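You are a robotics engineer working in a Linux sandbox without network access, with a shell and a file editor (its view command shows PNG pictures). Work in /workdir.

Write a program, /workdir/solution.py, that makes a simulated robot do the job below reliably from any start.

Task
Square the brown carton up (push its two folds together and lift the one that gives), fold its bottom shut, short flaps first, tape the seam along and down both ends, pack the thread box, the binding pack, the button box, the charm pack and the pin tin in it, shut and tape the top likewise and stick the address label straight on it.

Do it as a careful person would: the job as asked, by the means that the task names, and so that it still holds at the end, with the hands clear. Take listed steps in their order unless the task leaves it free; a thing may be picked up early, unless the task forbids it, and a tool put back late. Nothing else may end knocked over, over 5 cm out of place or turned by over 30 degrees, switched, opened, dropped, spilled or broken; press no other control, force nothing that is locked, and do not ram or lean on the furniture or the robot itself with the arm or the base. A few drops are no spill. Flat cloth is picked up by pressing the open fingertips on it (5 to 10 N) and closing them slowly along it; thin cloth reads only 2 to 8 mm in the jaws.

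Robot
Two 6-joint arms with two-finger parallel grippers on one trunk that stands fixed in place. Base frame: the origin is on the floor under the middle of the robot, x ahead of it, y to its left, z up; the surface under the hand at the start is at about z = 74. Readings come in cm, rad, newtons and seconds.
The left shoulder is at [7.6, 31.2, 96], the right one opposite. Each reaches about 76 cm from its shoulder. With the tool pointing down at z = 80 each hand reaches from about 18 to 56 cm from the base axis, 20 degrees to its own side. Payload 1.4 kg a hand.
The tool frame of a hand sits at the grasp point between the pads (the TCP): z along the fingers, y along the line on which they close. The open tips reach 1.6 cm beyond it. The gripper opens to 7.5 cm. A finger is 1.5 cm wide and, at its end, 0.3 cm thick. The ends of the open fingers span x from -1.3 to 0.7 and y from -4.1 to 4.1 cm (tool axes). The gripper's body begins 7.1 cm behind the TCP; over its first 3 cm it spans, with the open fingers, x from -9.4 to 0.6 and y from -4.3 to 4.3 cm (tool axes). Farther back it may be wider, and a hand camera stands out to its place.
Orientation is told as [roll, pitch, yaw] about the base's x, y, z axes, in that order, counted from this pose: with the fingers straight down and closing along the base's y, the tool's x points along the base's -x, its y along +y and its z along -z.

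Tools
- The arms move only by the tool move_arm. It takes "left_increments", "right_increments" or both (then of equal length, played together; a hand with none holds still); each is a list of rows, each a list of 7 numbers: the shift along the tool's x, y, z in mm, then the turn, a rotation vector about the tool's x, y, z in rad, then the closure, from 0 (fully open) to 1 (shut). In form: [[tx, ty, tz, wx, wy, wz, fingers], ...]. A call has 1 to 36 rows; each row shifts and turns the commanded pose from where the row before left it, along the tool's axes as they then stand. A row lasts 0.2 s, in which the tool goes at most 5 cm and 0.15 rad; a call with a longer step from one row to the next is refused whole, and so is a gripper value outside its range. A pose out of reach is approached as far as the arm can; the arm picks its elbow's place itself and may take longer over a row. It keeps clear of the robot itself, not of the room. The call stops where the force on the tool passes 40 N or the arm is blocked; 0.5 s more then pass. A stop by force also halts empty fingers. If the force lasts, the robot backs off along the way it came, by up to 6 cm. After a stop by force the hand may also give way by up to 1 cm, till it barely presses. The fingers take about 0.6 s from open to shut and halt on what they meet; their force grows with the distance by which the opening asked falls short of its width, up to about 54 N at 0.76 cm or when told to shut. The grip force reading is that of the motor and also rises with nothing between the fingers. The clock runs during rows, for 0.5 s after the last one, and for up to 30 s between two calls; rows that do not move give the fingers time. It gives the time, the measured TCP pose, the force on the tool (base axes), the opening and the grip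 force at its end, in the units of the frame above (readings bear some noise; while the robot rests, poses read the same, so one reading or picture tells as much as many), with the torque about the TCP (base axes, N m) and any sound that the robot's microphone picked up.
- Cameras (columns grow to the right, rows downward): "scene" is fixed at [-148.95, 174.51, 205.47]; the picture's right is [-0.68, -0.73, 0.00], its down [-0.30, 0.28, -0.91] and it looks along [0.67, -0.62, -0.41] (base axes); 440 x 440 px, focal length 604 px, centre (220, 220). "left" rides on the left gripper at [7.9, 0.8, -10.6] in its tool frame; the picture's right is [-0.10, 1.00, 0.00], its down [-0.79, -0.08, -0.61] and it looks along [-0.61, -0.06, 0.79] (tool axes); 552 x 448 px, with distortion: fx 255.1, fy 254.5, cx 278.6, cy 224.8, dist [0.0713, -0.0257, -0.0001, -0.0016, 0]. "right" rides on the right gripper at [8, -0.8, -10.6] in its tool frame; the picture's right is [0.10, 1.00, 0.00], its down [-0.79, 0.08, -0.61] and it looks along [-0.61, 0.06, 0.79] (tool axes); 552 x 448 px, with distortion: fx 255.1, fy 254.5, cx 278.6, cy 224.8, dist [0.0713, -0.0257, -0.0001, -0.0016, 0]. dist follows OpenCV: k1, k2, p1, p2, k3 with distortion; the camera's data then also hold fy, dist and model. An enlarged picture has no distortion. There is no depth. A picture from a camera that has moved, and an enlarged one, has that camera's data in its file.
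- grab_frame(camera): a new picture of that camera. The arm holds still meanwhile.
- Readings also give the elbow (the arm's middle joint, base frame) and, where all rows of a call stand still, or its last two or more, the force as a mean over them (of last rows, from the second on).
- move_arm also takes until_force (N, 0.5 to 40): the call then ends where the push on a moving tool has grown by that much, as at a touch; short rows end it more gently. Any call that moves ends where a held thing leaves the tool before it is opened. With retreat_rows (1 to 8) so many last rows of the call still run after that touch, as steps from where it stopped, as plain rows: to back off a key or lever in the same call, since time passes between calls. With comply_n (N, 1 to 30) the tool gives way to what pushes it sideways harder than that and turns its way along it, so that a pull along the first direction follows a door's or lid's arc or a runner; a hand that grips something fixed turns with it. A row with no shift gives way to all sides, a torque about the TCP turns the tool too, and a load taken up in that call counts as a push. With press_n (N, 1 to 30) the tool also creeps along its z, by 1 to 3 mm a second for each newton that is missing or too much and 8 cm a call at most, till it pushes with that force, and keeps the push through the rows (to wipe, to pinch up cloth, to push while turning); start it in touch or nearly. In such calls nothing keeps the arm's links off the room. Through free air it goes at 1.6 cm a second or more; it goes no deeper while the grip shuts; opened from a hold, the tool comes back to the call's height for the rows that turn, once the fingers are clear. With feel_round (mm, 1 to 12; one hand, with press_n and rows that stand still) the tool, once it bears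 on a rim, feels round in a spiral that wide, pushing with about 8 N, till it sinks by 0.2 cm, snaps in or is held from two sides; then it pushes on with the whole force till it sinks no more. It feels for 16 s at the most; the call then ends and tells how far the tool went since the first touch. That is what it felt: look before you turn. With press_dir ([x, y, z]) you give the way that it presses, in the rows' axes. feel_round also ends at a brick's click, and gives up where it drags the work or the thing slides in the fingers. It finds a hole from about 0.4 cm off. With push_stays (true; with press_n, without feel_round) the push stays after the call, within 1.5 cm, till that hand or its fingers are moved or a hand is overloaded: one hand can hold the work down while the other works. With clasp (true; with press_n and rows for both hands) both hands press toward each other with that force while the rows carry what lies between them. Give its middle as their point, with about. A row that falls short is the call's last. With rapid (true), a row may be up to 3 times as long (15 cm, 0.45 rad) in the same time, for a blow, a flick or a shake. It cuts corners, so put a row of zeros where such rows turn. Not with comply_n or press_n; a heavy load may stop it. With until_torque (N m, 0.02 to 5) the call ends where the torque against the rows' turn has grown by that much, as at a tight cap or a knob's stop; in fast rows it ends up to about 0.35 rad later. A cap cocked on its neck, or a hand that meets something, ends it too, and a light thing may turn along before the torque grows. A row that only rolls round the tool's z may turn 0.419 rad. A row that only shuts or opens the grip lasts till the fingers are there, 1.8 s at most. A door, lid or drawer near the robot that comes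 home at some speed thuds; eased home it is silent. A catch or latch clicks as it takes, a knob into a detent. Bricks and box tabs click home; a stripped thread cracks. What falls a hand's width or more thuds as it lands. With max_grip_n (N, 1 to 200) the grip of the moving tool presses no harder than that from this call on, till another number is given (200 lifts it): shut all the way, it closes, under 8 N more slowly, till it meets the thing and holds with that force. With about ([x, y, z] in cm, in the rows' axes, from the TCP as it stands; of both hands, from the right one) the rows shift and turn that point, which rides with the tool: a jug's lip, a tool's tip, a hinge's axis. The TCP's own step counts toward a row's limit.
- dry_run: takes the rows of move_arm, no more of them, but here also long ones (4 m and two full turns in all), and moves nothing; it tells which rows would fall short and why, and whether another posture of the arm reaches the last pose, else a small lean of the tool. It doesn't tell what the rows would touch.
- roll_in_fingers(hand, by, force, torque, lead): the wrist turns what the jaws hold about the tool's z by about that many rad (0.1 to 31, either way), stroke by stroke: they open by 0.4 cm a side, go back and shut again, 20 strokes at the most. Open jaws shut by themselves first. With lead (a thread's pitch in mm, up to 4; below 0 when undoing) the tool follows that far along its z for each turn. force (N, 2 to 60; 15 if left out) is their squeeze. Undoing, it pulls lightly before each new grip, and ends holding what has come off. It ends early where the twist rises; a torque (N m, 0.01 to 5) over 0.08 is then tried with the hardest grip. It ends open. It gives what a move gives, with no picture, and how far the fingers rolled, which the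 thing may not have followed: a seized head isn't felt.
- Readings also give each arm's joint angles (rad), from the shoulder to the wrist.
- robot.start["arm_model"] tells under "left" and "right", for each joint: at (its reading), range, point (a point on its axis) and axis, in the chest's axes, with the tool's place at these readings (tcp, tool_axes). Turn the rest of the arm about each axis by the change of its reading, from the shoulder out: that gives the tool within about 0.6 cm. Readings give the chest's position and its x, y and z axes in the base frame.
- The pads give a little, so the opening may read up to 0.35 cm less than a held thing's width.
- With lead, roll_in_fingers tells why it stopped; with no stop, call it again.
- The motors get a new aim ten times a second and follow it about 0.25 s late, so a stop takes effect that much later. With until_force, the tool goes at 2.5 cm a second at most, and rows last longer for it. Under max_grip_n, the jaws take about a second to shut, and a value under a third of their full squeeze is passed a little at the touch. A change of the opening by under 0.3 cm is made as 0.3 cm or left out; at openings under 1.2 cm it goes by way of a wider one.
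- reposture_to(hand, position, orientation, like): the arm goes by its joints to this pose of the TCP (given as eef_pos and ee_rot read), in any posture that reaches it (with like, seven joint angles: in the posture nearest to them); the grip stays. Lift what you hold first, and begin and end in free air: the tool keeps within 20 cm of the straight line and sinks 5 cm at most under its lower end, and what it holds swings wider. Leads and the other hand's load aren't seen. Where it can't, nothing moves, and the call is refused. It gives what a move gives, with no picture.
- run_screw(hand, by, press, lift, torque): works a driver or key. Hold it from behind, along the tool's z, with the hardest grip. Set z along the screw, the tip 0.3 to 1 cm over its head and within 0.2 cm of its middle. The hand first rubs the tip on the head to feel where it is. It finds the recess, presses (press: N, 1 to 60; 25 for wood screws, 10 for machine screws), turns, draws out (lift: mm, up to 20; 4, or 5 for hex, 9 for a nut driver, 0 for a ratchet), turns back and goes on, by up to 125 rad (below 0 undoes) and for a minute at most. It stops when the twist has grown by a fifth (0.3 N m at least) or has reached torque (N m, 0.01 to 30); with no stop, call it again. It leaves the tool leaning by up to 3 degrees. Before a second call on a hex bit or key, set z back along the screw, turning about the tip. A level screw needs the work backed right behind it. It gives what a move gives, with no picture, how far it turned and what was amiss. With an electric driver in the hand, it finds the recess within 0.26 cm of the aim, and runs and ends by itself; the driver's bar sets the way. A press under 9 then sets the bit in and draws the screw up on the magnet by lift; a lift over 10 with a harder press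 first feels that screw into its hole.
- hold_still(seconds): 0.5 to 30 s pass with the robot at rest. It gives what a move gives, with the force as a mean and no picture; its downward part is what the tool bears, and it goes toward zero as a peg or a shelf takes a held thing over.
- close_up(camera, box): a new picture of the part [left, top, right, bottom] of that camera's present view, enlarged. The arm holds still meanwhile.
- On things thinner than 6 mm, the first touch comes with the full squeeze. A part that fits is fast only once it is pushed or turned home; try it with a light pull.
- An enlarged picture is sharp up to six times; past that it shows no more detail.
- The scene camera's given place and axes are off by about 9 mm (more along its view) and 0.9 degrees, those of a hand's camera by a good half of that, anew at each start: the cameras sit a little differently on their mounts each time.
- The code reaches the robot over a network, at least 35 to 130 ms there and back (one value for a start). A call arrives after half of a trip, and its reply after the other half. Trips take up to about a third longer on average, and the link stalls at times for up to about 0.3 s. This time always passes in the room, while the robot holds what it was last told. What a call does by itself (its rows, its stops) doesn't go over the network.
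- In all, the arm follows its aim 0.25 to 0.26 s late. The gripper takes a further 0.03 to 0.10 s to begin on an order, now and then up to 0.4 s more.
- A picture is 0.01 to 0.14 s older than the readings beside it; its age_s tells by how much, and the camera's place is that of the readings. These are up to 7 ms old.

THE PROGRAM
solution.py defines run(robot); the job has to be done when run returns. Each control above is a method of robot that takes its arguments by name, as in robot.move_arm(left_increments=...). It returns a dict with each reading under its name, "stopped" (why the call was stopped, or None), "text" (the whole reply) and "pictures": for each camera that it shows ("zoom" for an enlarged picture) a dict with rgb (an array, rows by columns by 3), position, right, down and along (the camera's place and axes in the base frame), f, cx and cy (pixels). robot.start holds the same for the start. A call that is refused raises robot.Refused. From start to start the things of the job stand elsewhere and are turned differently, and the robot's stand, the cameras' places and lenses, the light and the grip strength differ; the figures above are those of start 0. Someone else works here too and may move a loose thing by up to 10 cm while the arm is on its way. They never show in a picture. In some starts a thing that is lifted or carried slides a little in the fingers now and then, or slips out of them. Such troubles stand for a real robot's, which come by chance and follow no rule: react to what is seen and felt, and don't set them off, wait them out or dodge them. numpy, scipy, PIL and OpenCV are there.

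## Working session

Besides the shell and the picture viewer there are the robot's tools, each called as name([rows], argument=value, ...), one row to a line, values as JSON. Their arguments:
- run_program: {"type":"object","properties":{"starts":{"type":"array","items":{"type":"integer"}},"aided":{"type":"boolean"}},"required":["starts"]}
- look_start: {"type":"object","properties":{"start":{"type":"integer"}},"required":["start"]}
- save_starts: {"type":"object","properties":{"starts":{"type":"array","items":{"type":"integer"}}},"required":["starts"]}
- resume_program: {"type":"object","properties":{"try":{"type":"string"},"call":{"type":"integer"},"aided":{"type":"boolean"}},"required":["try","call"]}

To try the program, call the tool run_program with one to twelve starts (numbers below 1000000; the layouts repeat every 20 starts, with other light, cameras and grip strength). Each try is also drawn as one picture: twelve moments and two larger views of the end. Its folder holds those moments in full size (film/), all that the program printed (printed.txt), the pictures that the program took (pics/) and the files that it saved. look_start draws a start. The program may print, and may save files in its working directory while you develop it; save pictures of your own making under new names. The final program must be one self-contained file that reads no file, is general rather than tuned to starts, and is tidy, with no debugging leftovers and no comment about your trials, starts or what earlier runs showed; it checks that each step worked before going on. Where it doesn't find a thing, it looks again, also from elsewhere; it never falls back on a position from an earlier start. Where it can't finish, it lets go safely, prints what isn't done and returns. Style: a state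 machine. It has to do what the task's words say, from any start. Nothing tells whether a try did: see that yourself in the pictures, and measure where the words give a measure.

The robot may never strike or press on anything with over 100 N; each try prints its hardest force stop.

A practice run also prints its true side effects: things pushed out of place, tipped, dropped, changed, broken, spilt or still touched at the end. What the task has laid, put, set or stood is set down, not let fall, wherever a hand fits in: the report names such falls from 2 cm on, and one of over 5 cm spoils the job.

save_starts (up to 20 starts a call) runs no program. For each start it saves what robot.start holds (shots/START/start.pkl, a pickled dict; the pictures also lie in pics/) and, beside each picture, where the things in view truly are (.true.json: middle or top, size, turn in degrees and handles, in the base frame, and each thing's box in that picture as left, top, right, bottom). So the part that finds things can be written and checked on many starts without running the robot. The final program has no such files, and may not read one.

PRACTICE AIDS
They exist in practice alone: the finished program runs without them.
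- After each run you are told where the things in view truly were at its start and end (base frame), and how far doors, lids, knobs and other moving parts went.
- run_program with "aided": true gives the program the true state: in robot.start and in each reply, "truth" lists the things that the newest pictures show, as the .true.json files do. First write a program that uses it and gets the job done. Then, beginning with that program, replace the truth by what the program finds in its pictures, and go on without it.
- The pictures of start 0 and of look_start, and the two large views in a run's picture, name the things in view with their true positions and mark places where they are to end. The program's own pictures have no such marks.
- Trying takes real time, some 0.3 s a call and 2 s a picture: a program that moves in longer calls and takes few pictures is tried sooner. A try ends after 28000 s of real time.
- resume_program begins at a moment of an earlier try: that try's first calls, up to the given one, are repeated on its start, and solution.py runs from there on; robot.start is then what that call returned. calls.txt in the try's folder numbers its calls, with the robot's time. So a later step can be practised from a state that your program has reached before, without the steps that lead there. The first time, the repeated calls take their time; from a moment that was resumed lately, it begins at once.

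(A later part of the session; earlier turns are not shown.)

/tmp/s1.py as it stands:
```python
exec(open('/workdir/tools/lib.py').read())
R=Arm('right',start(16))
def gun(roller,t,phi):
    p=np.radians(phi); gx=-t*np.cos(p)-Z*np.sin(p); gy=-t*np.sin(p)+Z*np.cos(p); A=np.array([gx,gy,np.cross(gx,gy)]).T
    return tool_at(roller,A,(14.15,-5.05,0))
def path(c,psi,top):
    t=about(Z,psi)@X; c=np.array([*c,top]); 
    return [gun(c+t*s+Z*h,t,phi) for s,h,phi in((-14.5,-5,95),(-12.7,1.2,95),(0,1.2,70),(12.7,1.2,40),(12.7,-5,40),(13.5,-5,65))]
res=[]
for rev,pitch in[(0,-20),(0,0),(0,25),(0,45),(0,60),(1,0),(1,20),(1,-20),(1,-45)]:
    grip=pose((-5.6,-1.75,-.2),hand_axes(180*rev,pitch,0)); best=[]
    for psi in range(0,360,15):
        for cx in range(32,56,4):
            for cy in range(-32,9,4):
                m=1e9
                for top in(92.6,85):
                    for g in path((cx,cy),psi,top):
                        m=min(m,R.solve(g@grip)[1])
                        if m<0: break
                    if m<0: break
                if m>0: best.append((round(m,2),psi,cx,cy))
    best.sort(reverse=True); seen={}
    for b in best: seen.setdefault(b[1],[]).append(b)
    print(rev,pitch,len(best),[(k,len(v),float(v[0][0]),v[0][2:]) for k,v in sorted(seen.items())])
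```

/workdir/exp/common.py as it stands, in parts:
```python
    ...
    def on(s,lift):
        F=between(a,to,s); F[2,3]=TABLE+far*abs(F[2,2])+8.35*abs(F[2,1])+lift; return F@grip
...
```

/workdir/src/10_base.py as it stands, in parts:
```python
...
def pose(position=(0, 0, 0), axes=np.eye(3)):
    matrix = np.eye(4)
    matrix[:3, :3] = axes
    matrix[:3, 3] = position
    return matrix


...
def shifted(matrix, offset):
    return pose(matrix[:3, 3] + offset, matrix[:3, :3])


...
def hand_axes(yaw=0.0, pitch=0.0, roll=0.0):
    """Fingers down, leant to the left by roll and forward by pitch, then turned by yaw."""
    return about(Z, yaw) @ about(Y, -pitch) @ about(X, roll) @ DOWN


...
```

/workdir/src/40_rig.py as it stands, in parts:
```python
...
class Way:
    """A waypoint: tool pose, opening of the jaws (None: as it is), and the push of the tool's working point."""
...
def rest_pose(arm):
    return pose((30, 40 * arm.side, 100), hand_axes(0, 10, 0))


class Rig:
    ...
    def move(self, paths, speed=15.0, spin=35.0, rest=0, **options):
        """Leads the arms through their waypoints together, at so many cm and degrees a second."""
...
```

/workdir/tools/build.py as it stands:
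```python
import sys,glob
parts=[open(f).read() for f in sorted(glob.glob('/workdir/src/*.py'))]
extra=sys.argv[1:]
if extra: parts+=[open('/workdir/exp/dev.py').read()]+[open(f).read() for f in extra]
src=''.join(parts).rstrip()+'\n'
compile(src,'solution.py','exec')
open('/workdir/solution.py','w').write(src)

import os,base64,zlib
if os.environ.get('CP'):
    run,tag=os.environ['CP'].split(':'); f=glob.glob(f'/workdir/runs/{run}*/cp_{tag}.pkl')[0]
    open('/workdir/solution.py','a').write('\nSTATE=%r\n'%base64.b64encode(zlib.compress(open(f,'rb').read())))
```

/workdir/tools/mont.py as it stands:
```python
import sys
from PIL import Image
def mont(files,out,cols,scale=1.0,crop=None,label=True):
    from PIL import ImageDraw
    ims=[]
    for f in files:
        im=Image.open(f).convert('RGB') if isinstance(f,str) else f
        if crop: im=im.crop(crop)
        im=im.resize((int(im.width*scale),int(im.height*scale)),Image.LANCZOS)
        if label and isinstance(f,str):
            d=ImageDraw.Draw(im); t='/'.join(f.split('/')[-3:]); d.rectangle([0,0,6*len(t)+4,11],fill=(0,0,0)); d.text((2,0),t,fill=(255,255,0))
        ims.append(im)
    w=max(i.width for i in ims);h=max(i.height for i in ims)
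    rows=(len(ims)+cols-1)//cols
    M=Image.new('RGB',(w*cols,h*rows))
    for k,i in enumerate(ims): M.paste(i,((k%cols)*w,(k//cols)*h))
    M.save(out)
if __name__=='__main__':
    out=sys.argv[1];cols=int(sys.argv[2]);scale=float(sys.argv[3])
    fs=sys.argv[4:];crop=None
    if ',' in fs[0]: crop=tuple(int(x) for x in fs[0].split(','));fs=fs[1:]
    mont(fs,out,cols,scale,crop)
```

```bash
cd /workdir && cat exp/dev.py exp/common.py exp/e15.py; cat tools/b.sh tools/last.sh
```

```text
# ======== dev helpers
import builtins, pickle, os
np.set_printoptions(precision=2, suppress=True, linewidth=220)
def print(*a):
    with open('log.txt', 'a') as f: builtins.print(*a, file=f)
class Spy:
    def __init__(s, robot):
        s._r = robot; s.start = robot.start; s.Refused = robot.Refused; s.n = 0; s.truth = robot.start.get('truth'); s.last = robot.start
    def __getattr__(s, name):
        f = getattr(s._r, name)
        def call(**k):
            r = f(**k); s.n += 1
            if r.get('truth'): s.truth = r['truth']
            if 'time_s' in r: s.last = r
            for line in r['text'].split('\n'):
                if any(w in line for w in ('sound', 'heard', 'short', 'stopped', 'left the', 'slid')): print('   !', s.n, line[:250])
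            return r
        return call
SHOT = [0]; DRY = False
def shot(rig, tag, centre=None, size=22):
    if DRY: return
    robot = rig.robot; v = View(robot.start['pictures']['scene'] if 'scene' in robot.start.get('pictures', {}) else rig.scene_pic)
    c = np.array(centre if centre is not None else (40, -10, 86.)); uv = v.project(c); h = max(37, v.focal[0] * size / np.linalg.norm(c - v.eye)); h = min(h, 220)
    uv = np.clip(uv, h, 440 - h)
    r = robot.close_up(camera='scene', box=[int(uv[0] - h), int(uv[1] - h), int(uv[0] + h), int(uv[1] + h)])
    SHOT[0] += 1; os.makedirs('s', exist_ok=True)
    cv2.imwrite(f's/{SHOT[0]:02d}_{tag}.png', r['pictures']['zoom']['rgb'][..., ::-1])
def things(rig): return {t['name']: t for t in (rig.robot.truth or [])}
def state(rig, tag=''):
    T = things(rig); s = f'[{rig.robot.n} t={rig.robot.last["time_s"]}] {tag}:'
    for n in ('brown carton', 'red tape gun'):
        if n in T: s += f' {n.split()[-1]} {T[n]["centre"]} yaw {T[n]["yaw"]} tilt {T[n]["tilt"]};'
    s += ' ' + ' '.join(''.join(w[0] for w in n.split()[2:]).replace('f', 'F', 1 if 'front' in n else 0) + '=' + str(int(t['now'])) for n, t in sorted(T.items()) if 'now' in t)
    for a in rig.arms:
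        d = a.now(); s += f'\n      {a.name[0]} at {d[:3,3]} err {d[:3,3]-a.goal[:3,3]} rot {np.degrees(turn_vector(d[:3,:3]@a.goal[:3,:3].T)).round(1)} F {a.force.round(1)} op {a.opening}'
    print(s)
_travel=Rig.travel
def travel_dev(self,arm,way,speed):
    ok=_travel(self,arm,way,speed)
    if not ok:
        def parts(tool):
            tool=arm.eased(tool,way.point); S=body(arm,tool,arm.opening)
            if S is None: return 'unreachable'
            o=self.other(arm); B=body(o,o.eased(o.goal,o.point),o.opening)
            return {k:round(float(distance_to_blocks(S,b)),1) for k,b in {**self.things,'room':FURNITURE}.items()},B is not None and round(float(distance_between(S,B)),1)
        print('   no way',arm.name,'from',parts(arm.goal),'to',parts(way.tool))
    return ok
Rig.travel=travel_dev
def checkpoint(rig,tag,**v):
    if DRY: return
    st=dict(arms=[a.__dict__ for a in rig.arms],things=rig.things,mat=rig.calibration.mat,scene=rig.scene_pic|{'rgb':np.zeros((440,440,3),np.uint8)},v=v,n=rig.robot.n,truth=rig.robot.truth,pushes=None)
    pickle.dump(st,open(f'cp_{tag}.pkl','wb')); print('checkpoint',tag,'call',rig.robot.n)
def resume(robot):
    import base64,zlib
    st=pickle.loads(zlib.decompress(base64.b64decode(STATE))); rig=Rig.__new__(Rig); rig.robot=Spy(robot); rig.robot.n=st['n']; rig.robot.truth=st['truth']; rig.robot.last={'time_s':0}
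    rig.left,rig.right=rig.arms=Arm.__new__(Arm),Arm.__new__(Arm)
    for a,d in zip(rig.arms,st['arms']): a.__dict__.update(d)
    rig.calibration=Calibration(rig.arms); rig.calibration.mat=st['mat']; rig.calibration.settled=True; rig.things=st['things']; rig.random=np.random.default_rng(0); rig.scene_pic=st['scene']
    if DRY: robot.cmd={a.name:a.command for a in rig.arms}; robot.op={a.name:a.opening for a in rig.arms}
    return rig,st['v']
SURVEY=[(33,28,96,0,0,0),(38,16,92,-45,5,10),(46,22,93,-70,15,-10),(45,36,89,-10,5,-20),(36,42,88,50,15,10),(30,32,90,60,25,-20),(32,20,95,10,0,-10)]
def setup(robot):
    rig=Rig(Spy(robot)); rig.scene_pic=robot.start['pictures']['scene']; views=[]
    for x,y,z,yaw,pitch,roll in SURVEY:
        rig.move({a:pose((x,y*a.side-(8 if a.side<0 else 0),z),hand_axes(yaw*a.side,pitch,roll*a.side)) for a in rig.arms},speed=22,spin=40)
        if not DRY: views+=[rig.look(a) for a in rig.arms]
    print('cal',rig.calibration.solve(views),rig.calibration.mat,[np.degrees(a.offsets) for a in rig.arms])
    for a in rig.arms: a.goal=a.now()
    rig.things={'feeder':[block(np.eye(4),(13,12,7.6),(62,-31,77.8))],'items':[block(np.eye(4),(23,20,3.7),(47,21,75.85))],'gun':[block(np.eye(4),(30.7,12.5,5.8),(44.9,-47,76.9))]}
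    return rig
def see(rig,tag,centre=None,size=24):
    shot(rig,tag,centre,size); state(rig,tag)
def brief(rig,tag,centre=None,size=24):
    shot(rig,tag,centre,size); T=things(rig); s=f'[{rig.robot.n} t={rig.robot.last["time_s"]}] {tag}:'
    for n in ('brown carton','red tape gun'):
        if n in T: s+=f' {n.split()[-1]} {T[n]["centre"]} yaw {T[n]["yaw"]} tilt {T[n]["tilt"]};'
    s+=' '+' '.join(''.join(w[0] for w in n.split()[2:])+'='+str(int(t['now'])) for n,t in sorted(T.items()) if 'now' in t)
    for a in rig.arms:
        d=a.now(); s+=f' |{a.name[0]} e{(d[:3,3]-a.goal[:3,3]).round(1)} F{a.force.round(0)} o{a.opening}'
    print(s)
def snap(rig,arm,tag):
    if DRY: return
    v=rig.look(arm); SHOT[0]+=1; os.makedirs('h',exist_ok=True); cv2.imwrite(f'h/{SHOT[0]:02d}_{tag}.png',v.rgb[...,::-1]); return v
def zoom(rig,arm,tag,point,size):
    if DRY: return
    v=snap(rig,arm,tag); uv=v.project(np.array(point,float)); h=max(40,v.focal[0]*size/np.linalg.norm(point-v.eye)); uv=np.clip(uv,h,v.size-h)
    z=View(rig.robot.close_up(camera=arm.name,box=[int(uv[0]-h),int(uv[1]-h),int(uv[0]+h),int(uv[1]+h)])['pictures']['zoom'])
    z.camera=v.camera@inverse(v.told)@z.told
    cv2.imwrite(f'h/{SHOT[0]:02d}_{tag}_z.png',z.rgb[...,::-1]); keep(z,tag+'_z'); keep(v,tag); return z
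def keep(v,tag):
    os.makedirs('k',exist_ok=True); pickle.dump({k:x for k,x in v.__dict__.items() if k!='arm'},open(f'k/{tag}.pkl','wb'))
def hands(rig): return ' '.join(f'{a.name[0]}:{a.now()[:3,3]}' for a in rig.arms)
def true_frame(rig,guess):
    """frame of the carton from the truth, with the axes nearest to the guess's"""
    if DRY: return guess
    T=things(rig); c=np.array(T['brown carton']['centre']); u=about(Z,T['brown carton']['yaw'])@X; v=np.array(T['brown carton inside']['top'])-c
    best=None
    for sg in(1,):
        uu=u*sg; vv=v-uu*(v@uu); w=np.cross(uu,vv); zt=unit(-4.5*vv-8.1*w); n=np.cross(uu,zt)
        for A in(np.array([uu,n,np.cross(uu,n)]).T,):
            for F in(np.eye(3),np.diag([1.,-1,-1]),np.diag([-1.,-1,1]),np.diag([-1.,1,-1])):
                K=pose(c+8.175*n,A@F); d=gap(K,guess); d=d[0]+10*d[1]
                if best is None or d<best[0]: best=(d,K)
    return best[1]
def square(rig):
    L,R=rig.arms
    aL=hand_axes(0,0,-45);aR=hand_axes(0,0,0);tl=(-.1,0,1.6);tr=(-.1,0,0.6);x=39.5
    rig.move({L:[Way(tool_at((x,5,80),aL,tl),0),tool_at((x,4.3,74.2),aL,tl)],R:[Way(tool_at((x,-37.5,84),aR,tl),0),tool_at((x,-37.5,74.2),aR,tl)]})
    def at(th,f,roll=0,steep=None,tr=tr):
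        t=np.radians(th);fold=np.array([x,-20.2-15.9*np.cos(t),74.4+15.9*np.sin(t)]);left=np.array([x,3.2,74.2]);d=unit(fold-left)
        dr=d if steep is None else np.array([0,-np.cos(np.radians(steep)),np.sin(np.radians(steep))])
        return {L:Way(tool_at(left,aL,tl),push=d*(1,1,0)*f-Z*2,point=tl),R:Way(tool_at(fold,hand_axes(0,min(th*.27,-roll,33),roll),tr),push=-dr*f,point=tr)}
    rig.move(together([at(th,f,tr=(-.1,0,1.1)) for th,f in((2,3),(5,16),(8,20),(12,18),(20,13))]),speed=4,spin=10)
    rig.move(together([at(th,f,r) for th,f,r in((30,9,0),(45,6,-10),(60,5,-20),(75,4,-30),(90,4,-40))]+[at(97,6,-45,70)]),speed=6,spin=20)
    rig.move({L:[shifted(L.goal,(0,5,6)),shifted(L.goal,(0,22,16))]})
    rig.move({R:[at(th,f,r,80)[R] for th,f,r in((105,6,-45),(120,5,-40),(135,4,-35))]},speed=6,spin=20); rig.robot.hold_still(seconds=6)
    rig.move({R:[at(th,f,-40,80)[R] for th,f in((120,1),(100,0),(85,0))]},speed=6,spin=20)
    rig.move({R:shifted(R.goal,(0,-5,6))})
A=(41,-9,88)
def clasp(rig,fr,f,across,clear=0,along=34):
    return {arm:touch(fr,(arm.side*(11.85+clear-.03*f),0,0),lean_axes(fr,along*arm.side,across,-90),(-arm.side*f,0,0),0) for arm in rig.arms}
def flip(rig,a,b,foot,peak,f=7,tag='',s0=48,s1=-18):
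    """a, b: level frames whose origin is the middle of the clasp at the start and the end; foot: how far the landing edge lies before b"""
    rig.go(clasp(rig,a,0,s0,2.5)); rig.things.pop('carton')
    rig.move(together([clasp(rig,a,0,s0),clasp(rig,a,f,s0)]),speed=5)
    def arc(t):
        h=b[2,3]-TABLE; t=np.radians(t); return b@pose((0,h*np.sin(t)+foot*(1-np.cos(t)),h*(np.cos(t)-1)+foot*np.sin(t)+.2))
    over=arc(20); over[2,3]=peak
    rig.move(together([clasp(rig,shifted(a,2*Z),f,s0),clasp(rig,over,f,s1+25),clasp(rig,over,f,s1)]),speed=7,spin=20,rest=2)
    if tag: brief(rig,tag,b[:3,3],28)
    rig.move(together([clasp(rig,arc(20),f,s1),clasp(rig,arc(10),f,s1+3),clasp(rig,arc(0),f*.8,s1+6),clasp(rig,b,0,s1+6),clasp(rig,b,0,s1+8,2)]),speed=4)
def flip1(rig):
    K=true_frame(rig,pose((39.5,-8.5,82.4),np.array([Y,-Z,-X]).T)); a=level(K)@pose((0,3.4,0)); rig.things['carton']=carton_blocks(K)
    flip(rig,a,flat_pose(A[0],A[1],90.5,A[2]),8.35,94,tag='hang')
    return true_frame(rig,flat_pose(A[0],A[1],87.1,A[2]))
def carry(rig,K,to,blocks,f=12):
    rig.things['carton']=blocks; a=level(K)@pose((0,0,2)); b=flat_pose(to[0],to[1],a[2,3],to[2])
    rig.go(clasp(rig,a,0,42,2.5)); rig.things.pop('carton')
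    rig.move(together([clasp(rig,*p) for p in((a,0,42,0),(a,f,42,0),(shifted(a,Z),f,42,0),(shifted(b,Z),f,42,0),(shifted(b,-.2*Z),f/2,42,0),(b,0,42,0),(b,0,42,2))]),speed=5,spin=15)
    return true_frame(rig,b@pose((0,0,-2)))
def couple(rig,K,to,blocks,z=-2):
    a=level(K); b=flat_pose(to[0],to[1],a[2,3],to[2]); sg=np.sign(wrap(heading(b)-heading(a)))
    def at(fr,clear,f=0): return {arm:touch(fr,(arm.side*(12.1+clear),arm.side*sg*5.5,z),lean_axes(fr,33*arm.side,0 if arm.side>0 else 42,-90),(-arm.side*f,0,0),0) for arm in rig.arms}
    rig.things['carton']=blocks; rig.go(at(a,2.5)); rig.things.pop('carton')
    rig.move(together([at(a,0)]+[at(between(a,b,s),0,1.5) for s in(.25,.5,.75,1)]+[at(b,2.5)]),speed=5,spin=15)
    return true_frame(rig,b)
def flap_point(out,ang,r,off=.4):
    short=abs(out[0])>.5; hinge,half=(SHORT_HINGE,11.675) if short else (LONG_HINGE,8.175); a=np.radians(ang)
    return out*(half-r*np.sin(a)+off*np.cos(a))+Z*(hinge+r*np.cos(a)+off*np.sin(a))
def flap_force(out,ang,r,share=1):
    M=28 if abs(out[0])>.5 else 42; a=np.radians(ang)
    return -(out*np.cos(a)+Z*np.sin(a))*M/r*min(1,ang/15+.1)*share
def shorts(rig,K,log=False,hold=20):
    def at(ang,r,off=.4,share=1): return {a:touch(K,flap_point(a.side*X,ang,r,off)+3.7*Y,lean_axes(K,a.side*(32-28*ang/135),3,-90+8*a.side),flap_force(a.side*X,ang,r,share),0) for a in rig.arms}
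    rig.things['carton']=carton_blocks(K); rig.go(at(0,6.3,2.5,0)); rig.things.pop('carton')
    for s in((0,6.3),(22,6.3),(45,6.3),(68,6.1),(90,5.8),(112,5.6),(135,5.5)):
        rig.move(at(*s),speed=6)
        if log and s[0] in(22,45,90,135): brief(rig,f'sh{s[0]}',K[:3,3],28)
    rig.robot.hold_still(seconds=hold)
    if log: brief(rig,'held',K[:3,3],28)
    rig.move(together([at(110,5.6,.4,.4),at(88,5.8,.4,0),at(80,5.8,3,0)]),speed=8)
    if log: brief(rig,'shorts',K[:3,3],28)
def longs(rig,K,log=False):
    L,R=rig.arms; P={L:((32,-45,150),(36,-8,165)),R:((-3,52,-78),(-30,18,-78))}
    def at(a,ang,r,s,off=.4,share=1,force=None):
        return touch(K,flap_point(-a.side*Y,ang,r,off)+s*X,lean_axes(K,*mix(*P[a],ang/90)),flap_force(-a.side*Y,ang,r,share) if force is None else force,0)
    rig.things['carton']=carton_blocks(K,85); rig.go({L:at(L,0,6.8,5,2,0),R:at(R,0,3.5,5,2,0)}); rig.things.pop('carton')
    st=((0,6.8),(10,6.8),(25,6.8),(45,6.7),(68,6.4),(92,5.5))
    rig.move(together([{L:at(L,a,r,5),R:at(R,0,3.5,5,force=flap_force(-Y,a,r)*(0,-1,0))} for a,r in st]),speed=5)
    if log: brief(rig,'far',K[:3,3],28)
    rig.robot.hold_still(seconds=3)
    stop=lambda off,f: touch(K,(3,-WIDTH/2-.3-off,3.8),lean_axes(K,25,-40,150),(0,f,-.3*f),0)
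    ax=lean_axes(K,-10,12,-90)
    rig.move({R:at(R,0,3.5,5,2,0),L:[at(L,a,r,5,o,sh) for a,r,o,sh in((70,6,.4,.3),(50,6,.4,0),(45,6,3,0))]},speed=8)
    rig.things['carton']=carton_blocks(K,85)+[flap_block(K,-Y,Z,50,22.7)]; del rig.things['carton'][9]
    rig.go({L:stop(2,0),R:touch(K,(3,13.5,9.1),ax)}); rig.things.pop('carton')
    for k,(w,h,f,fz,fs) in enumerate(((11.5,4,0,0,0),(10,4,5,3,5),(6,4,5,4,5),(3.6,4,4,5,4),(2.6,2.4,2.5,7,2),(2.4,.5,0,10,0))):
        rig.move({R:touch(K,(3,w,LONG_HINGE+h),ax,(0,-f,-fz)),L:stop(0,fs)},speed=5)
        if log and k in(1,2,3,5): brief(rig,f'near{k}',K[:3,3],28)
    rig.robot.hold_still(seconds=3)
    rig.move({R:[touch(K,(3,w,LONG_HINGE+h),ax) for w,h in((3.5,3),(5,7))],L:stop(2,0)},speed=8)
    if log: brief(rig,'longs',K[:3,3],28)
def true_gun(rig,guess):
    if DRY: return guess
    rig.look(rig.right); t=things(rig).get('red tape gun'); print('gun',t and (t['centre'],t['yaw'])); return flat_pose(*t['centre'],t['yaw']) if t else guess
def take_gun(rig,G,grip):
    R=rig.right; rig.things['gun']=gun_blocks(G); g=G@grip
    rig.go({R:Way(g@pose((0,0,-6)),4.5)}); rig.move({R:g},speed=8); rig.grip({R:0}); rig.things.pop('gun')
    R.load=(GUN_WEIGHT,apply(inverse(grip),GUN_BALANCE)); R.cargo=carried(inverse(grip),GUN_SPHERES)
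    rig.move({R:shifted(g,5*Z)},speed=6)
def lay_gun(rig,G,grip):
    R=rig.right; g=G@grip
    rig.go({R:shifted(g,4*Z)},speed=18); rig.move({R:shifted(g,.1*Z)},speed=4); R.load=None; R.cargo=np.zeros((0,4)); rig.move({R:g}); rig.grip({R:4.5})
    rig.move({R:g@pose((0,0,-6))}); rig.things['gun']=gun_blocks(G)
HOME=flat_pose(44.9,-47,76.9,0); PARK=flat_pose(38,-55,76.9,40)
def straddle(rig,K,s,along=25):
    L=rig.left; ax=lean_axes(K,along,0,180)
    rig.go({L:touch(K,(s,0,LID+8),ax,opening=7.5)})
    rig.move({L:[touch(K,(s,0,LID+h),ax,(0,0,-f),o) for h,f,o in((4,0,7.5),(3,8,7),(1.5,14,6),(.3,20,5))]},speed=4)
def roll(K,s,h,tilt,fs=0,fz=0): return Way(gun_over(K,s,h,tilt)@BACKHAND,None,K[:3,:3]@(fs,0,fz),apply(inverse(BACKHAND),ROLLER))
def by_flap(rig,K,to,blocks,far=13.1,log=False):
    L=rig.left; grip=pose((3,-8.175,LONG_HINGE+6),lean_axes(np.eye(4),55,0,180)); lying=K[2,2]<.5
    edge=K@pose((0,8.35,-far)); tipped=lambda t: edge@pose(axes=about(X,t))@inverse(edge)@K
    t0=22 if lying else 0; ax=(tipped(t0)@grip)[:3,:3]; at=lambda t: pose((tipped(t)@grip)[:3,3],ax)
    rig.things['carton']=blocks; rig.go({L:Way(at(0)@pose((0,0,-5.5)),4)}); rig.things.pop('carton')
    rig.move({L:at(0)},speed=6)
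    if log: brief(rig,'around',K[:3,3],28)
    if lying: rig.move({L:[Way(at(t),o) for t,o in((0,2.4),(8,1.9),(16,1.3),(22,1.2))]},speed=6)
    rig.grip({L:0}); a=tipped(t0); L.load=(1.3,apply(inverse(grip),(0,0,0)))
    if log: brief(rig,'pinched',K[:3,3],28)
    def on(s,lift):
        F=between(a,to,s); F[2,3]=TABLE+far*abs(F[2,2])+8.35*abs(F[2,1])+lift; return F@grip
    rig.move({L:[on(0,1.5)]+[on(s,2) for s in(.25,.5,.75,1)]},speed=8,spin=22,rest=2)
    if log: brief(rig,'hang',K[:3,3],28)
    rig.move({L:on(1,0)},speed=3); L.load=None; rig.grip({L:3.5}); rig.move({L:on(1,0)@pose((0,0,-5.5))})
    shot(rig,'set',to[:3,3],28); return true_frame(rig,to)
A=(40,-9.5,90)
def run(robot):
    rig=setup(robot);L,R=rig.arms
    take_gun(rig,HOME,FOREHAND); lay_gun(rig,PARK,FOREHAND); G=true_gun(rig,PARK)
    rig.go({R:pose((38,-38,88),hand_axes())})
    square(rig); shot(rig,'sq'); K=true_frame(rig,pose((39.5,-8.5,82.4),np.array([Y,-Z,-X]).T)); rig.things['carton']=carton_blocks(K); rig.go({R:rest_pose(R)})
    K=by_flap(rig,K,flat_pose(*A[:2],87.1,A[2]),carton_blocks(K),log=True); brief(rig,'up',K[:3,3],28); print(K[:3,3],heading(K))
    shorts(rig,K,hold=6); shot(rig,'sh',K[:3,3],28); K=true_frame(rig,K); rig.things['carton']=carton_blocks(K,90); rig.go({R:rest_pose(R)})
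    K=by_flap(rig,K,flat_pose(*STATION[:2],87.1,STATION[2]),carton_blocks(K,90)); print(K[:3,3],heading(K)); checkpoint(rig,'b',K=K,G=G); longs(rig,K,True)
    K=level(true_frame(rig,K)); print(K[:3,3],heading(K)); rig.things['carton']=carton_blocks(K,90,50); take_gun(rig,G,BACKHAND)
    straddle(rig,K,3,28); rig.things['carton']=carton_blocks(K,90,90); brief(rig,'straddle',K[:3,3],28)
    K=level(true_frame(rig,K)); checkpoint(rig,'held',K=K,G=G)
#!/bin/bash
cd /workdir && python3 tools/build.py exp/common.py "$@" && python3 tools/dry.py > /tmp/dry.txt 2>&1; grep WARN /tmp/dry.txt | cut -c1-200 | tail -${N:-12}; grep -v WARN /tmp/dry.txt | grep -vE '^ +[~^]+$' | grep -E -A1 'in run|^Trouble|Error|dry ok' | cut -c1-220 | tail -5
#!/bin/bash
# usage: last.sh [cols scale] : show log of the last run and montage of its shots
D=$(ls -td /workdir/runs/*/ | head -1); echo $D
cut -c1-260 $D/log.txt | ${FILTER:-cat}; tail -5 $D/printed.txt
ls $D/s/*.png >/dev/null 2>&1 && python3 /workdir/tools/mont.py /workdir/v/a.png ${1:-5} ${2:-0.8} $(ls $D/s/*.png)
```

```bash
cd /workdir && python3 - <<'E'
import re
p='exp/common.py'; s=open(p).read()
s=s.replace("rig.move({L:on(1,0)@pose((0,0,-5.5))})\n","rig.move({L:[on(1,0)@pose((0,0,-5.5)),Way(shifted(on(1,0)@pose((0,0,-6.5)),4*Z),0)]})\n")
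open(p,'w').write(s)
p='src/40_rig.py'; s=open(p).read()
s=s.replace("return pose((30, 40 * arm.side, 100), hand_axes(0, 10, 0))","return pose((30, 48 * arm.side, 98), hand_axes(0, 10, 0))")
open(p,'w').write(s)
E
tools/b.sh exp/e15.py; grep 'no way' /tmp/dry/log.txt
```

```text
WARN [('take_gun', 946), ('grip', 676)] {'right gun': -1.1}
WARN [('run', 980), ('square', 866)] {'left items': -0.0}
WARN [('run', 980), ('square', 871)] {'left items': -0.0}
WARN [('run', 980), ('square', 872)] {'left items': -0.0}
WARN [('take_gun', 946), ('grip', 676)] {'right gun': -1.1}
dry ok, t=196
```

run_program(starts=[16], aided=true)

```text
start 16: the program ran to its end; ended at 215 s after 106 calls; force stops 0; side effects: kit carton back bottom is still touched; kit gun is still touched; picture: runs/034_start16/film.png
truly, at the start (base frame, cm): brown carton middle [39.5, -8.5, 74.2], turned -90.0 degrees; thread box middle [56.0, 25.0, 76.1], turned -90.0 degrees; brown carton inside top [35.0, -8.5, 82.3], turned -90.0 degrees; binding pack middle [47.0, 25.0, 75.6], turned -90.0 degrees; button box middle [38.0, 26.0, 75.9], turned -90.0 degrees; charm pack middle [53.0, 14.3, 75.8], turned -90.0 degrees; pin tin middle [41.0, 14.5, 75.7], turned -90.0 degrees; address label middle [59.9, -31.0, 81.5], turned -90.0 degrees; brown carton front bottom flap middle [30.4, -8.5, 74.2], turned to 0.0 degrees (shut 90.0, open 0.0); brown carton left bottom flap middle [30.8, -5.0, 74.8], turned to 0.0 degrees (shut 90.0, open 0.0); brown carton left wall middle [39.5, -5.0, 74.8], turned to 2.0 degrees (shut 90.0, open 0.0); brown carton back bottom flap middle [30.4, -24.5, 75.1], turned to 0.0 degrees (shut 90.0, open 0.0); order board middle [47.0, 20.5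, 74.3], turned -90.0 degrees; brown carton back wall middle [39.5, -24.5, 75.1], turned to 178.0 degrees (shut 90.0, open 0.0); brown carton right bottom flap middle [30.8, -28.0, 74.5], turned to -0.0 degrees (shut 90.0, open 0.0); brown carton right wall middle [39.5, -28.0, 74.5], turned to 2.0 degrees (shut 90.0, open 0.0)
truly, at the end (base frame, cm): brown carton middle [37.9, -16.0, 87.1], turned -50.0 degrees; thread box middle [56.0, 25.0, 76.1], turned -90.0 degrees; brown carton inside top [44.2, -10.7, 91.6], turned -50.0 degrees; binding pack middle [47.0, 25.0, 75.6], turned -90.0 degrees; button box middle [38.0, 26.0, 75.9], turned -90.0 degrees; charm pack middle [53.0, 14.3, 75.8], turned -90.0 degrees; pin tin middle [41.0, 14.5, 75.7], turned -90.0 degrees; address label middle [59.9, -31.0, 81.5], turned -90.0 degrees; brown carton left bottom flap middle [39.2, -4.8, 91.7], turned to 91.0 degrees (shut 90.0, open 0.0); brown carton back bottom flap middle [47.2, -7.9, 92.2], turned to 90.3 degrees (shut 90.0, open 0.0); red tape gun middle [37.8, -54.4, 81.7], turned 41.0 degrees; brown carton left wall middle [36.6, -1.7, 87.1], turned to 90.9 degrees (shut 90.0, open 0.0); brown carton front bottom flap middle [38.8, -15.2, 96.1], turned to 16.9 degrees (shut 90.0, open 0.0); brown carton back wall middle [50.3, -5.2, 87.1], turned to 89.1 degrees (shut 90.0, open 0.0); brown carton right bottom flap middle [49.0, -16.5, 91.8], turned to 90.3 degrees (shut 90.0, open 0.0); brown carton left top flap middle [36.6, -1.7, 78.4], turned to -0.0 degrees (shut 90.0, open 0.0)
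truly, parts that move: brown carton front bottom flap turns from 90 (shut) to 0 (open) degrees: 0 at the start, -1.5 to 41.8 on the way, 16.9 at the end; brown carton left bottom flap turns from 90 (shut) to 0 (open) degrees: 0 at the start, 0 to 146.9 on the way, 91 at the end; brown carton left wall turns from 90 (shut) to 0 (open) degrees: 2 at the start, 2 to 94.6 on the way, 90.9 at the end; brown carton back bottom flap turns from 90 (shut) to 0 (open) degrees: 0 at the start, -3.2 to 90.3 on the way, 90.3 at the end; brown carton back wall turns from 90 (shut) to 0 (open) degrees: 178 at the start, 45 to 178 on the way, 89.1 at the end; brown carton right bottom flap turns from 90 (shut) to 0 (open) degrees: -0 at the start, -0 to 138.4 on the way, 90.3 at the end; brown carton right wall turns from 90 (shut) to 0 (open) degrees: 2 at the start, 2 to 135 on the way, 90.5 at the end; brown carton right top flap turns from 90 (shut) to 0 (open) degrees: -0 at the start, -0 to -0 on the way, -0 at the end
```

```bash
cd /workdir && tools/last.sh 5 0.7
```

```text
/workdir/runs/034_start16/
cal [np.int64(7), np.int64(6)] [-0.   -4.18 -7.16] [array([-0.1 , -0.89, -0.16, -1.84, -0.53, -4.68]), array([-0.72, -0.44, -0.64, -1.16, -2.92,  0.19])]
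gun ([38.0, -54.7, 76.9], 41.0)
[46 t=84.6] around: carton [39.6, -8.1, 74.2] yaw -89.0 tilt 0; bbf=0 btf=0 bw=89 fbf=0 lbf=0 lw=90 rbf=0 rw=90 |l e[-0.2  0.   0.2] F[-0.  0. -3.] o4.01 |r e[-0.  -0.  -0.1] F[0. 1. 0.] o0.0
[49 t=89.5] pinched: carton [40.7, -7.5, 78.1] yaw -92.0 tilt 19; bbf=-3 btf=0 bw=92 fbf=0 lbf=0 lw=87 rbf=0 rw=87 |l e[-0.3  0.1 -0.6] F[ 0. -0. -0.] o0.27 |r e[-0.  -0.1 -0.1] F[-0.  0. -0.] o0.0
[51 t=94.9] hang: carton [31.3, -9.1, 88.3] yaw -90.0 tilt 87; bbf=-2 btf=0 bw=92 fbf=0 lbf=0 lw=87 rbf=0 rw=87 |l e[-0.1  0.1  0.1] F[-2.  1. -1.] o0.27 |r e[-0.  -0.1 -0.1] F[-0. -0. -0.] o0.0
[56 t=99.7] up: carton [31.3, -10.0, 87.1] yaw -89.0 tilt 90; gun [38.0, -54.7, 76.9] yaw 41.0 tilt 0; bbf=1 bw=93 fbf=0 lbf=0 lw=86 rbf=0 rw=86 |l e[-0.4 -0.1  0.1] F[-2.  1. -1.] o0.0 |r e[-0.  -0.1 -0.1] F[0. 0. 0.] o0.0
[39.47 -9.86 87.06] 91.00000000000001
[ 42.16 -10.15  87.07] 130.0
checkpoint b call 77
[81 t=162.0] far: carton [36.1, -16.4, 87.1] yaw -49.0 tilt 90; bbf=90 btf=0 bw=88 fbf=1 lbf=90 ltf=0 lw=91 rbf=90 |l e[-0.5  0.2  0.6] F[-2.  1. 12.] o0.0 |r e[-0.1 -0.  -0. ] F[0. 1. 1.] o0.0
[88 t=178.1] near1: carton [36.3, -16.7, 87.4] yaw -48.0 tilt 91; bbf=50 btf=0 bw=89 fbf=13 lbf=87 ltf=0 lw=90 rbf=86 |l e[-0.5 -0.2 -0.3] F[1. 4. 0.] o0.0 |r e[ 1.2  0.5 -0.1] F[-4. -3.  1.] o0.0
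[90 t=179.6] near2: carton [36.6, -16.4, 87.8] yaw -48.0 tilt 92; bbf=50 btf=0 bw=89 fbf=27 lbf=87 ltf=0 lw=90 rbf=86 |l e[-0.1  0.1 -0.3] F[1. 5. 0.] o0.0 |r e[ 0.  -0.4 -0.3] F[-6. -5.  2.] o0.0
[92 t=180.9] near3: carton [37.1, -16.0, 87.8] yaw -48.0 tilt 92; bbf=50 btf=5 bw=89 fbf=31 lbf=87 ltf=0 lw=90 rbf=86 |l e[ 0.3  0.6 -0.3] F[6. 3. 3.] o0.0 |r e[-1.1 -1.3 -0.5] F[-8. -6.  3.] o0.0
[95 t=183.9] near5: carton [37.5, -15.5, 87.1] yaw -48.0 tilt 90; bbf=50 btf=10 bw=89 fbf=41 ftf=-1 lbf=87 lw=90 rbf=86 |l e[ 0.9  0.9 -0.4] F[ 1.  2. -0.] o0.0 |r e[-2.9 -2.5  0. ] F[-6. -5. 11.] o0.0
[98 t=189.6] longs: carton [37.7, -14.2, 87.1] yaw -51.0 tilt 90; bbf=50 btf=1 bw=89 fbf=21 lbf=87 ltf=0 lw=90 rbf=86 |l e[ 0.3  0.4 -0.2] F[-0. -0.  0.] o0.0 |r e[ 0.1  0.1 -0.3] F[ 0.  0. -0.] o0.0
[44.05 -9.06 87.1 ] 129.00000000000003
[106 t=214.9] straddle: carton [37.9, -16.0, 87.1] yaw -50.0 tilt 90; gun [37.8, -54.4, 81.7] yaw 41.0 tilt 1; bbf=90 bw=89 fbf=16 lbf=91 ltf=0 lw=90 rbf=90 |l e[-0.2  1.3 -0.7] F[-1. -1. 22.] o4.9 |r e[-0.1  0.1 -0.4] F[ 0.  1. -4.] o2.18
checkpoint held call 106
```

View /workdir/v/a.png

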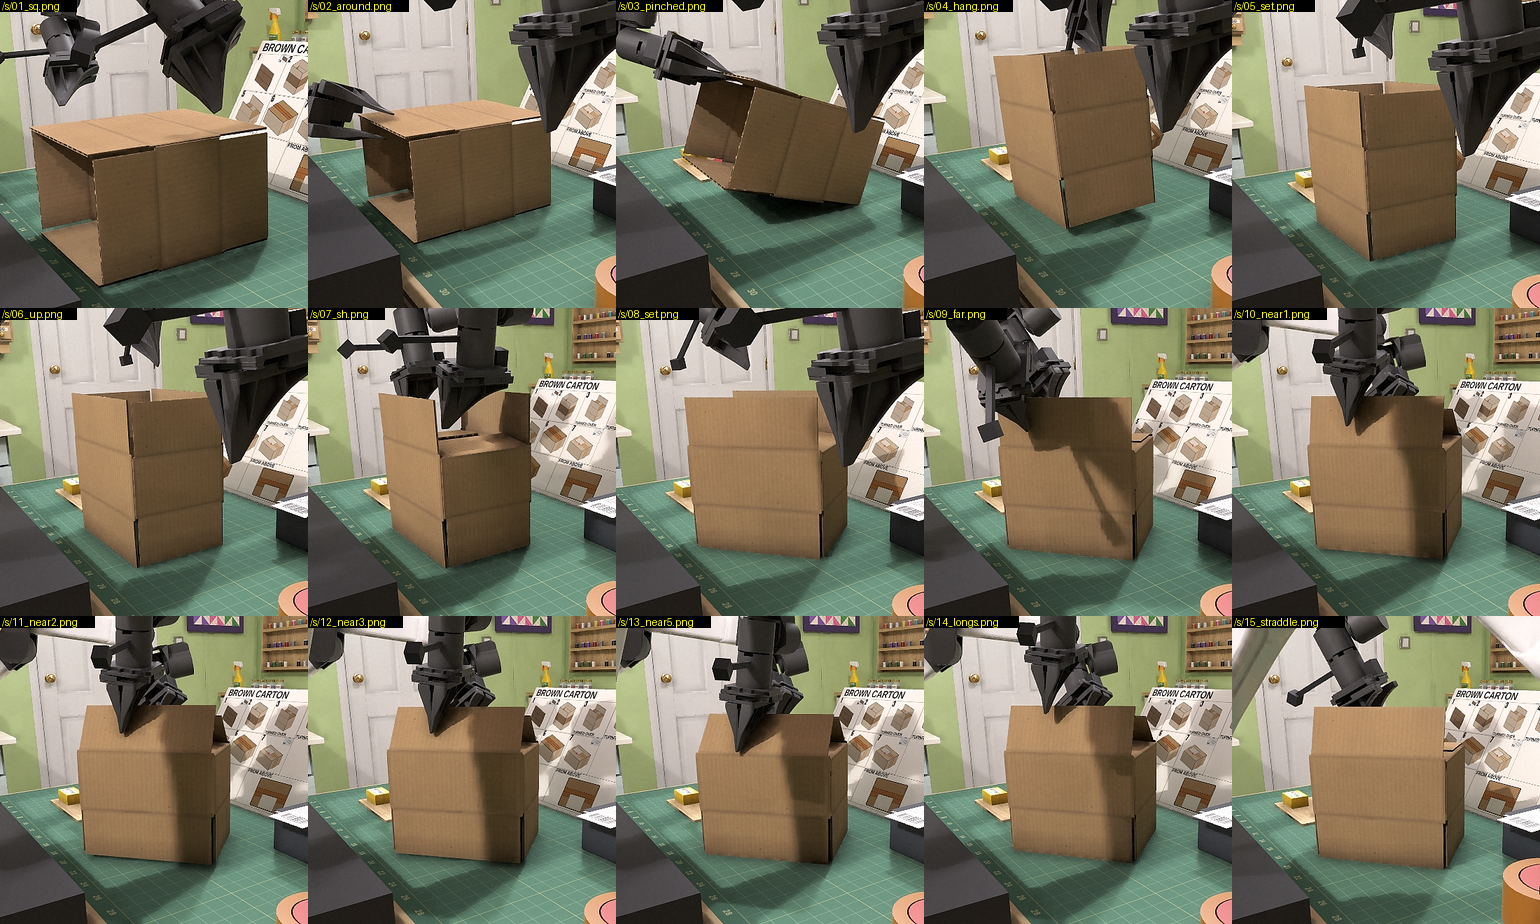

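```bash
cd /workdir && grep -n -A22 '^def longs' runs/031_start16/solution.py | cut -c1-260; grep -A14 '^def run' runs/031_start16/solution.py | cut -c1-300; cut -c1-250 runs/031_start16/log.txt | head -20; cat exp/s1.py | head -60
```

```text
909:def longs(rig,K,log=False):
910-    L,R=rig.arms; P={L:((32,-45,150),(36,-8,165)),R:((-3,52,-78),(-30,18,-78))}
911-    def at(a,ang,r,s,off=.4,share=1,force=None):
912-        return touch(K,flap_point(-a.side*Y,ang,r,off)+s*X,lean_axes(K,*mix(*P[a],ang/90)),flap_force(-a.side*Y,ang,r,share) if force is None else force,0)
913-    rig.things['carton']=carton_blocks(K,85); rig.go({L:at(L,0,6.8,5,2,0),R:at(R,0,3.5,5,2,0)}); rig.things.pop('carton')
914-    st=((0,6.8),(10,6.8),(25,6.8),(45,6.7),(68,6.4),(92,5.5))
915-    rig.move(together([{L:at(L,a,r,5),R:at(R,0,3.5,5,force=flap_force(-Y,a,r)*(0,-1,0))} for a,r in st]),speed=5)
916-    if log: brief(rig,'far',K[:3,3],28)
917-    rig.move({R:[at(R,0,3.5,5,1.5,0),at(R,0,6.8,5,1.5,0)],L:at(L,92,5.5,5,force=(0,0,-15))},speed=6)
918-    for a,r in st:
919-        rig.move({R:at(R,a,r,5-6*(a/92)**2),L:at(L,92,5.5,5,force=flap_force(Y,a,r)*(0,-.5,0)-15*Z)},speed=5)
920-        if log and a in(25,45,92): brief(rig,f'near{a}',K[:3,3],28)
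921-    rig.robot.hold_still(seconds=6)
922-    rig.move({R:[at(R,a,r,-1,o,sh) for a,r,o,sh in((70,6,.4,.3),(50,6,.4,0),(45,6,3,0))],L:[at(L,a,r,5,o,sh) for a,r,o,sh in((70,6,.4,.3),(50,6,.4,0),(45,6,3,0))]},speed=8)
923-    if log: brief(rig,'longs',K[:3,3],28)
924-def true_gun(rig,guess):
925-    if DRY: return guess
926-    rig.look(rig.right); t=things(rig).get('red tape gun'); print('gun',t and (t['centre'],t['yaw'])); return flat_pose(*t['centre'],t['yaw']) if t else guess
927-def take_gun(rig,G,grip):
928-    R=rig.right; rig.things['gun']=gun_blocks(G); g=G@grip
929-    rig.go({R:Way(g@pose((0,0,-6)),4.5)}); rig.move({R:g},speed=8); rig.grip({R:0}); rig.things.pop('gun')
930-    R.load=(GUN_WEIGHT,apply(inverse(grip),GUN_BALANCE)); R.cargo=carried(inverse(grip),GUN_SPHERES)
931-    rig.move({R:shifted(g,5*Z)},speed=6)
def run(robot):
    rig=setup(robot);L,R=rig.arms; rng=np.random.default_rng(1); out=[]
    for n in range(0 if DRY else 220):
        T=touch(flat_pose(rng.uniform(31,40),rng.uniform(2,26),rng.uniform(76,88),90),(0,0,0),lean_axes(flat_pose(0,0,0,90),rng.uniform(0,45),rng.uniform(35,65),rng.uniform(-130,-50))).tool; d=inverse(L.command)@T
        out.append((T,robot.dry_run(left_increments=[[float(v) for v in(*d[:3,3]*10,*turn_vector(d[:3,:3]),0)]])['text']))
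    pickle.dump(out,open('probe.pkl','wb'))
    shot(rig,'gun',(42,-50,78)); take_gun(rig,true_gun(rig,HOME),FOREHAND); lay_gun(rig,PARK,FOREHAND); brief(rig,'parked',(42,-50,78)); G=true_gun(rig,PARK)
    rig.go({R:pose((38,-38,88),hand_axes())})
    square(rig); K=flip1(rig); shot(rig,'up',K[:3,3],28);  K=true_frame(rig,K)
    shorts(rig,K,hold=6); shot(rig,'sh',K[:3,3],28); K=true_frame(rig,K); K=carry(rig,K,STATION,carton_blocks(K,90)); brief(rig,'carried',K[:3,3],28);K=true_frame(rig,K); longs(rig,K,True)
    K=level(true_frame(rig,K)); print(K[:3,3],heading(K)); rig.things['carton']=carton_blocks(K,90,50); take_gun(rig,G,BACKHAND); brief(rig,'taken',(42,-50,80))
    straddle(rig,K,3,28); rig.things['carton']=carton_blocks(K,90,90); brief(rig,'straddle',K[:3,3],28)
    E=LENGTH/2+1.2; T=LID+1.2; c=K[:3,3]+5*Z
    rig.go({R:roll(K,-E-2.5,LID-5.5,97)},speed=15); rig.things.pop('carton'); brief(rig,'before',c,28); print(things(rig).get('red tape gun'))
    rig.move({R:[roll(K,-E,LID-5.5,97),roll(K,-E,LID-5.5,97,3)]},speed=3,rest=3); brief(rig,'touch',c,28)
cal [np.int64(7), np.int64(6)] [-0.01  0.92 -2.09] [array([-0.16, -0.95, -0.14, -1.83, -0.55, -4.75]), array([-0.81, -0.58, -0.49, -1.15, -3.03,  0.14])]
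gun None
[33 t=54.6] parked: carton [39.5, -8.5, 74.2] yaw -90.0 tilt 0; gun [37.9, -54.8, 76.9] yaw 41.0 tilt 0; fbf=0 lbf=0 ltf=0 lw=2 rbf=0 rw=2 |l e[ 0.1 -0.1  0.1] F[-1. -0.  1.] o7.51 |r e[-0.1  0.3 -0.3] F[ 1.  0. -3.] o4.49
gun ([37.9, -54.8, 76.9], 41.0)
[48 t=108.2] hang: carton [27.6, -8.8, 87.9] yaw -91.0 tilt 75; bbf=0 fbf=0 lbf=0 ltf=0 lw=88 rbf=0 rtf=0 rw=88 |l e[-0.3  0.1 -0. ] F[-3.  8. -1.] o0.0 |r e[ 0.2  0.  -0.1] F[-2. -7. -1.] o0.0
[67 t=154.7] carried: carton [36.1, -15.2, 87.1] yaw -54.0 tilt 90; bw=87 fbf=0 lbf=87 ltf=0 lw=92 rbf=83 rtf=0 rw=92 |l e[ 0.1  0.1 -0.2] F[ 0. -2.  0.] o0.0 |r e[-0.1  0.   0.1] F[-6.  2. -0.] o0.0
[73 t=178.5] far: carton [35.9, -15.7, 87.1] yaw -52.0 tilt 90; bbf=90 btf=0 bw=89 fbf=1 lbf=90 ltf=0 lw=90 rbf=90 |l e[-0.2  0.   0.6] F[ 2. -2. 10.] o0.0 |r e[ 0.  -0.2 -0.1] F[ 0.  0. -0.] o0.0
[78 t=184.4] near25: carton [36.6, -15.1, 87.1] yaw -52.0 tilt 90; bbf=90 btf=6 bw=89 fbf=15 lbf=90 ltf=0 lw=90 rbf=90 |l e[-0.   0.5  0.3] F[ 3.  3. 18.] o0.0 |r e[-0.2 -0.3 -0.5] F[-5. -3.  0.] o0.0
[80 t=185.9] near45: carton [37.3, -14.5, 87.1] yaw -52.0 tilt 91; bbf=90 btf=12 bw=89 fbf=13 lbf=90 ltf=0 lw=90 rbf=90 |l e[0.6 1.  0.2] F[ 3.  2. 18.] o0.0 |r e[-1.7 -1.3 -1.7] F[-4. -4.  2.] o0.0
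[83 t=189.2] near92: carton [38.1, -14.0, 87.1] yaw -52.0 tilt 91; bbf=90 bw=89 fbf=39 ftf=-3 lbf=90 lw=91 rbf=90 rw=91 |l e[1.4 1.6 0.1] F[ 2.  3. 16.] o0.0 |r e[-2.8 -0.3  0.3] F[-9. -0.  7.] o0.0
[86 t=198.9] longs: carton [40.3, -15.1, 87.1] yaw -34.0 tilt 90; bbf=53 bw=91 fbf=20 ftf=0 lbf=87 lw=88 rbf=88 rw=88 |l e[-0.1  0.4  0.1] F[-6.  3. -2.] o0.0 |r e[-0.1  0.1  0.1] F[4. 0. 2.] o0.0
[44.87 -8.32 87.08] 146.0
[91 t=209.7] taken: carton [40.3, -15.1, 87.1] yaw -34.0 tilt 90; gun [38.0, -54.7, 81.7] yaw 41.0 tilt 0; bbf=53 bw=91 fbf=20 lbf=87 lw=88 rbf=88 rw=88 |l e[-0.1  0.4  0.2] F[-2.  1.  0.] o0.0 |r e[ 0.1 -0.1 -0.1] F[ 2. -3. -6.] o2.18
[94 t=218.3] straddle: carton [40.3, -14.7, 87.1] yaw -32.0 tilt 91; gun [37.9, -54.7, 81.7] yaw 41.0 tilt 0; bbf=90 bw=91 fbf=15 lbf=92 ltf=0 lw=88 rbf=90 |l e[-0.3  2.3 -0.8] F[ 0.  1. 21.] o4.93 |r e[ 0.1 -0.1 -0.1] F[ 0. -1. -5.] o2.18
[97 t=229.6] before: carton [40.3, -14.7, 87.1] yaw -32.0 tilt 91; gun [63.1, -21.6, 100.1] yaw 134.0 tilt 91; bbf=90 bw=91 fbf=15 lbf=92 ltf=0 lw=88 rbf=90 |l e[-0.3  2.3 -0.8] F[ 1.  0. 21.] o4.93 |r e[ 0.1 -0.2 -0. ] F[ 4.  0. -4.] o2.18
{'name': 'red tape gun', 'centre': [63.1, -21.6, 100.1], 'size': [30.7, 12.5, 5.8], 'yaw': 134.0, 'tilt': 91, 'foot_top_z': [84.1, 116.2], 'handles': [[62.5, -21.5, 109.6]]}
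[99 t=233.0] touch: carton [40.3, -14.7, 87.1] yaw -32.0 tilt 91; gun [60.7, -19.8, 100.1] yaw 135.0 tilt 91; bbf=90 bw=91 fbf=15 lbf=92 ltf=0 lw=88 rbf=90 |l e[-0.3  2.3 -0.8] F[-0.  1. 22.] o4.93 |r e[-0.3  0.2 -0.2] F[ 5. -2. -4.] o2.18
[101 t=235.9] edge: carton [40.3, -14.7, 87.1] yaw -32.0 tilt 91; gun [60.3, -19.5, 106.3] yaw 137.0 tilt 92; bbf=90 bw=91 fbf=15 lbf=92 ltf=0 lw=88 rbf=90 |l e[-0.3  2.3 -0.8] F[-0.  1. 22.] o4.93 |r e[-0.6  0.5  0.6] F[-2. -0. -4.] o2.18
[103 t=241.3] top: carton [40.7, -14.1, 87.1] yaw -32.0 tilt 91; gun [54.5, -15.9, 107.0] yaw -34.0 tilt 90; bbf=90 bw=91 fbf=15 lbf=94 ltf=0 lw=88 rbf=99 |l e[ 0.1  2.8 -1. ] F[ 1.  1. 20.] o4.96 |r e[ 0.2 -0.2 -1.3] F[ 1. -1.  6.] o2.18
time_s: 241.3
exec(open('/workdir/tools/clear.py').read())
class FR: start=start(16)
rig=Rig(FR); L,R=rig.arms
rig.things={'feeder':[block(np.eye(4),(13,12,7.6),(62,-31,77.8))],'items':[block(np.eye(4),(23,20,3.7),(47,21,75.85))],'gun':[block(np.eye(4),(30.7,12.5,5.8),(44.9,-47,76.9))]}
ROOMB=FURNITURE+[b for v in rig.things.values() for b in v]
def flap_point(out,hinge,half,ang,r,side,off=.4):
    a=np.radians(ang); return out*(half-r*np.sin(a)+off*np.cos(a))+Z*(hinge+r*np.cos(a)+off*np.sin(a))+side
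def check(arm,way,blocks,opening=0,near=2.2):
    S=body(arm,way.tool,opening)
    if S is None: return -3+arm.solve(way.tool)[1]*10,None
    tip=apply(way.tool,FINGERTIP); d=np.linalg.norm(S[:,:3]-tip,axis=1)
    T=S[d>near+opening/2]
    return min(arm.solve(way.tool)[1]*12,distance_to_blocks(S,ROOMB)/1.5,distance_to_blocks(T,blocks)*1.5),S
def cem(score,lo,hi,n=120,rounds=14,seed=0,x0=None):
    rng=np.random.default_rng(seed); lo,hi=np.array(lo,float),np.array(hi,float)
    P=rng.uniform(lo,hi,(n*2,len(lo))) if x0 is None else np.clip(np.array(x0)+rng.normal(size=(n,len(lo)))*(hi-lo)*.08*(np.arange(n)>0)[:,None],lo,hi)
    V=np.array([score(p) for p in P])
    for k in range(rounds):
        top=P[np.argsort(-V)[:max(8,n//8)]]; m=len(top)
        Q=np.clip(top[rng.integers(0,m//2,n//2)]+.7*(top[rng.integers(0,m,n//2)]-top[rng.integers(0,m,n//2)])+rng.normal(size=(n//2,len(lo)))*(hi-lo)*.03/(1+k/4),lo,hi)
        P=np.vstack([P,Q]); V=np.r_[V,[score(p) for p in Q]]
    return V.max(),P[V.argmax()]
np.set_printoptions(precision=1,suppress=True,linewidth=200)
```

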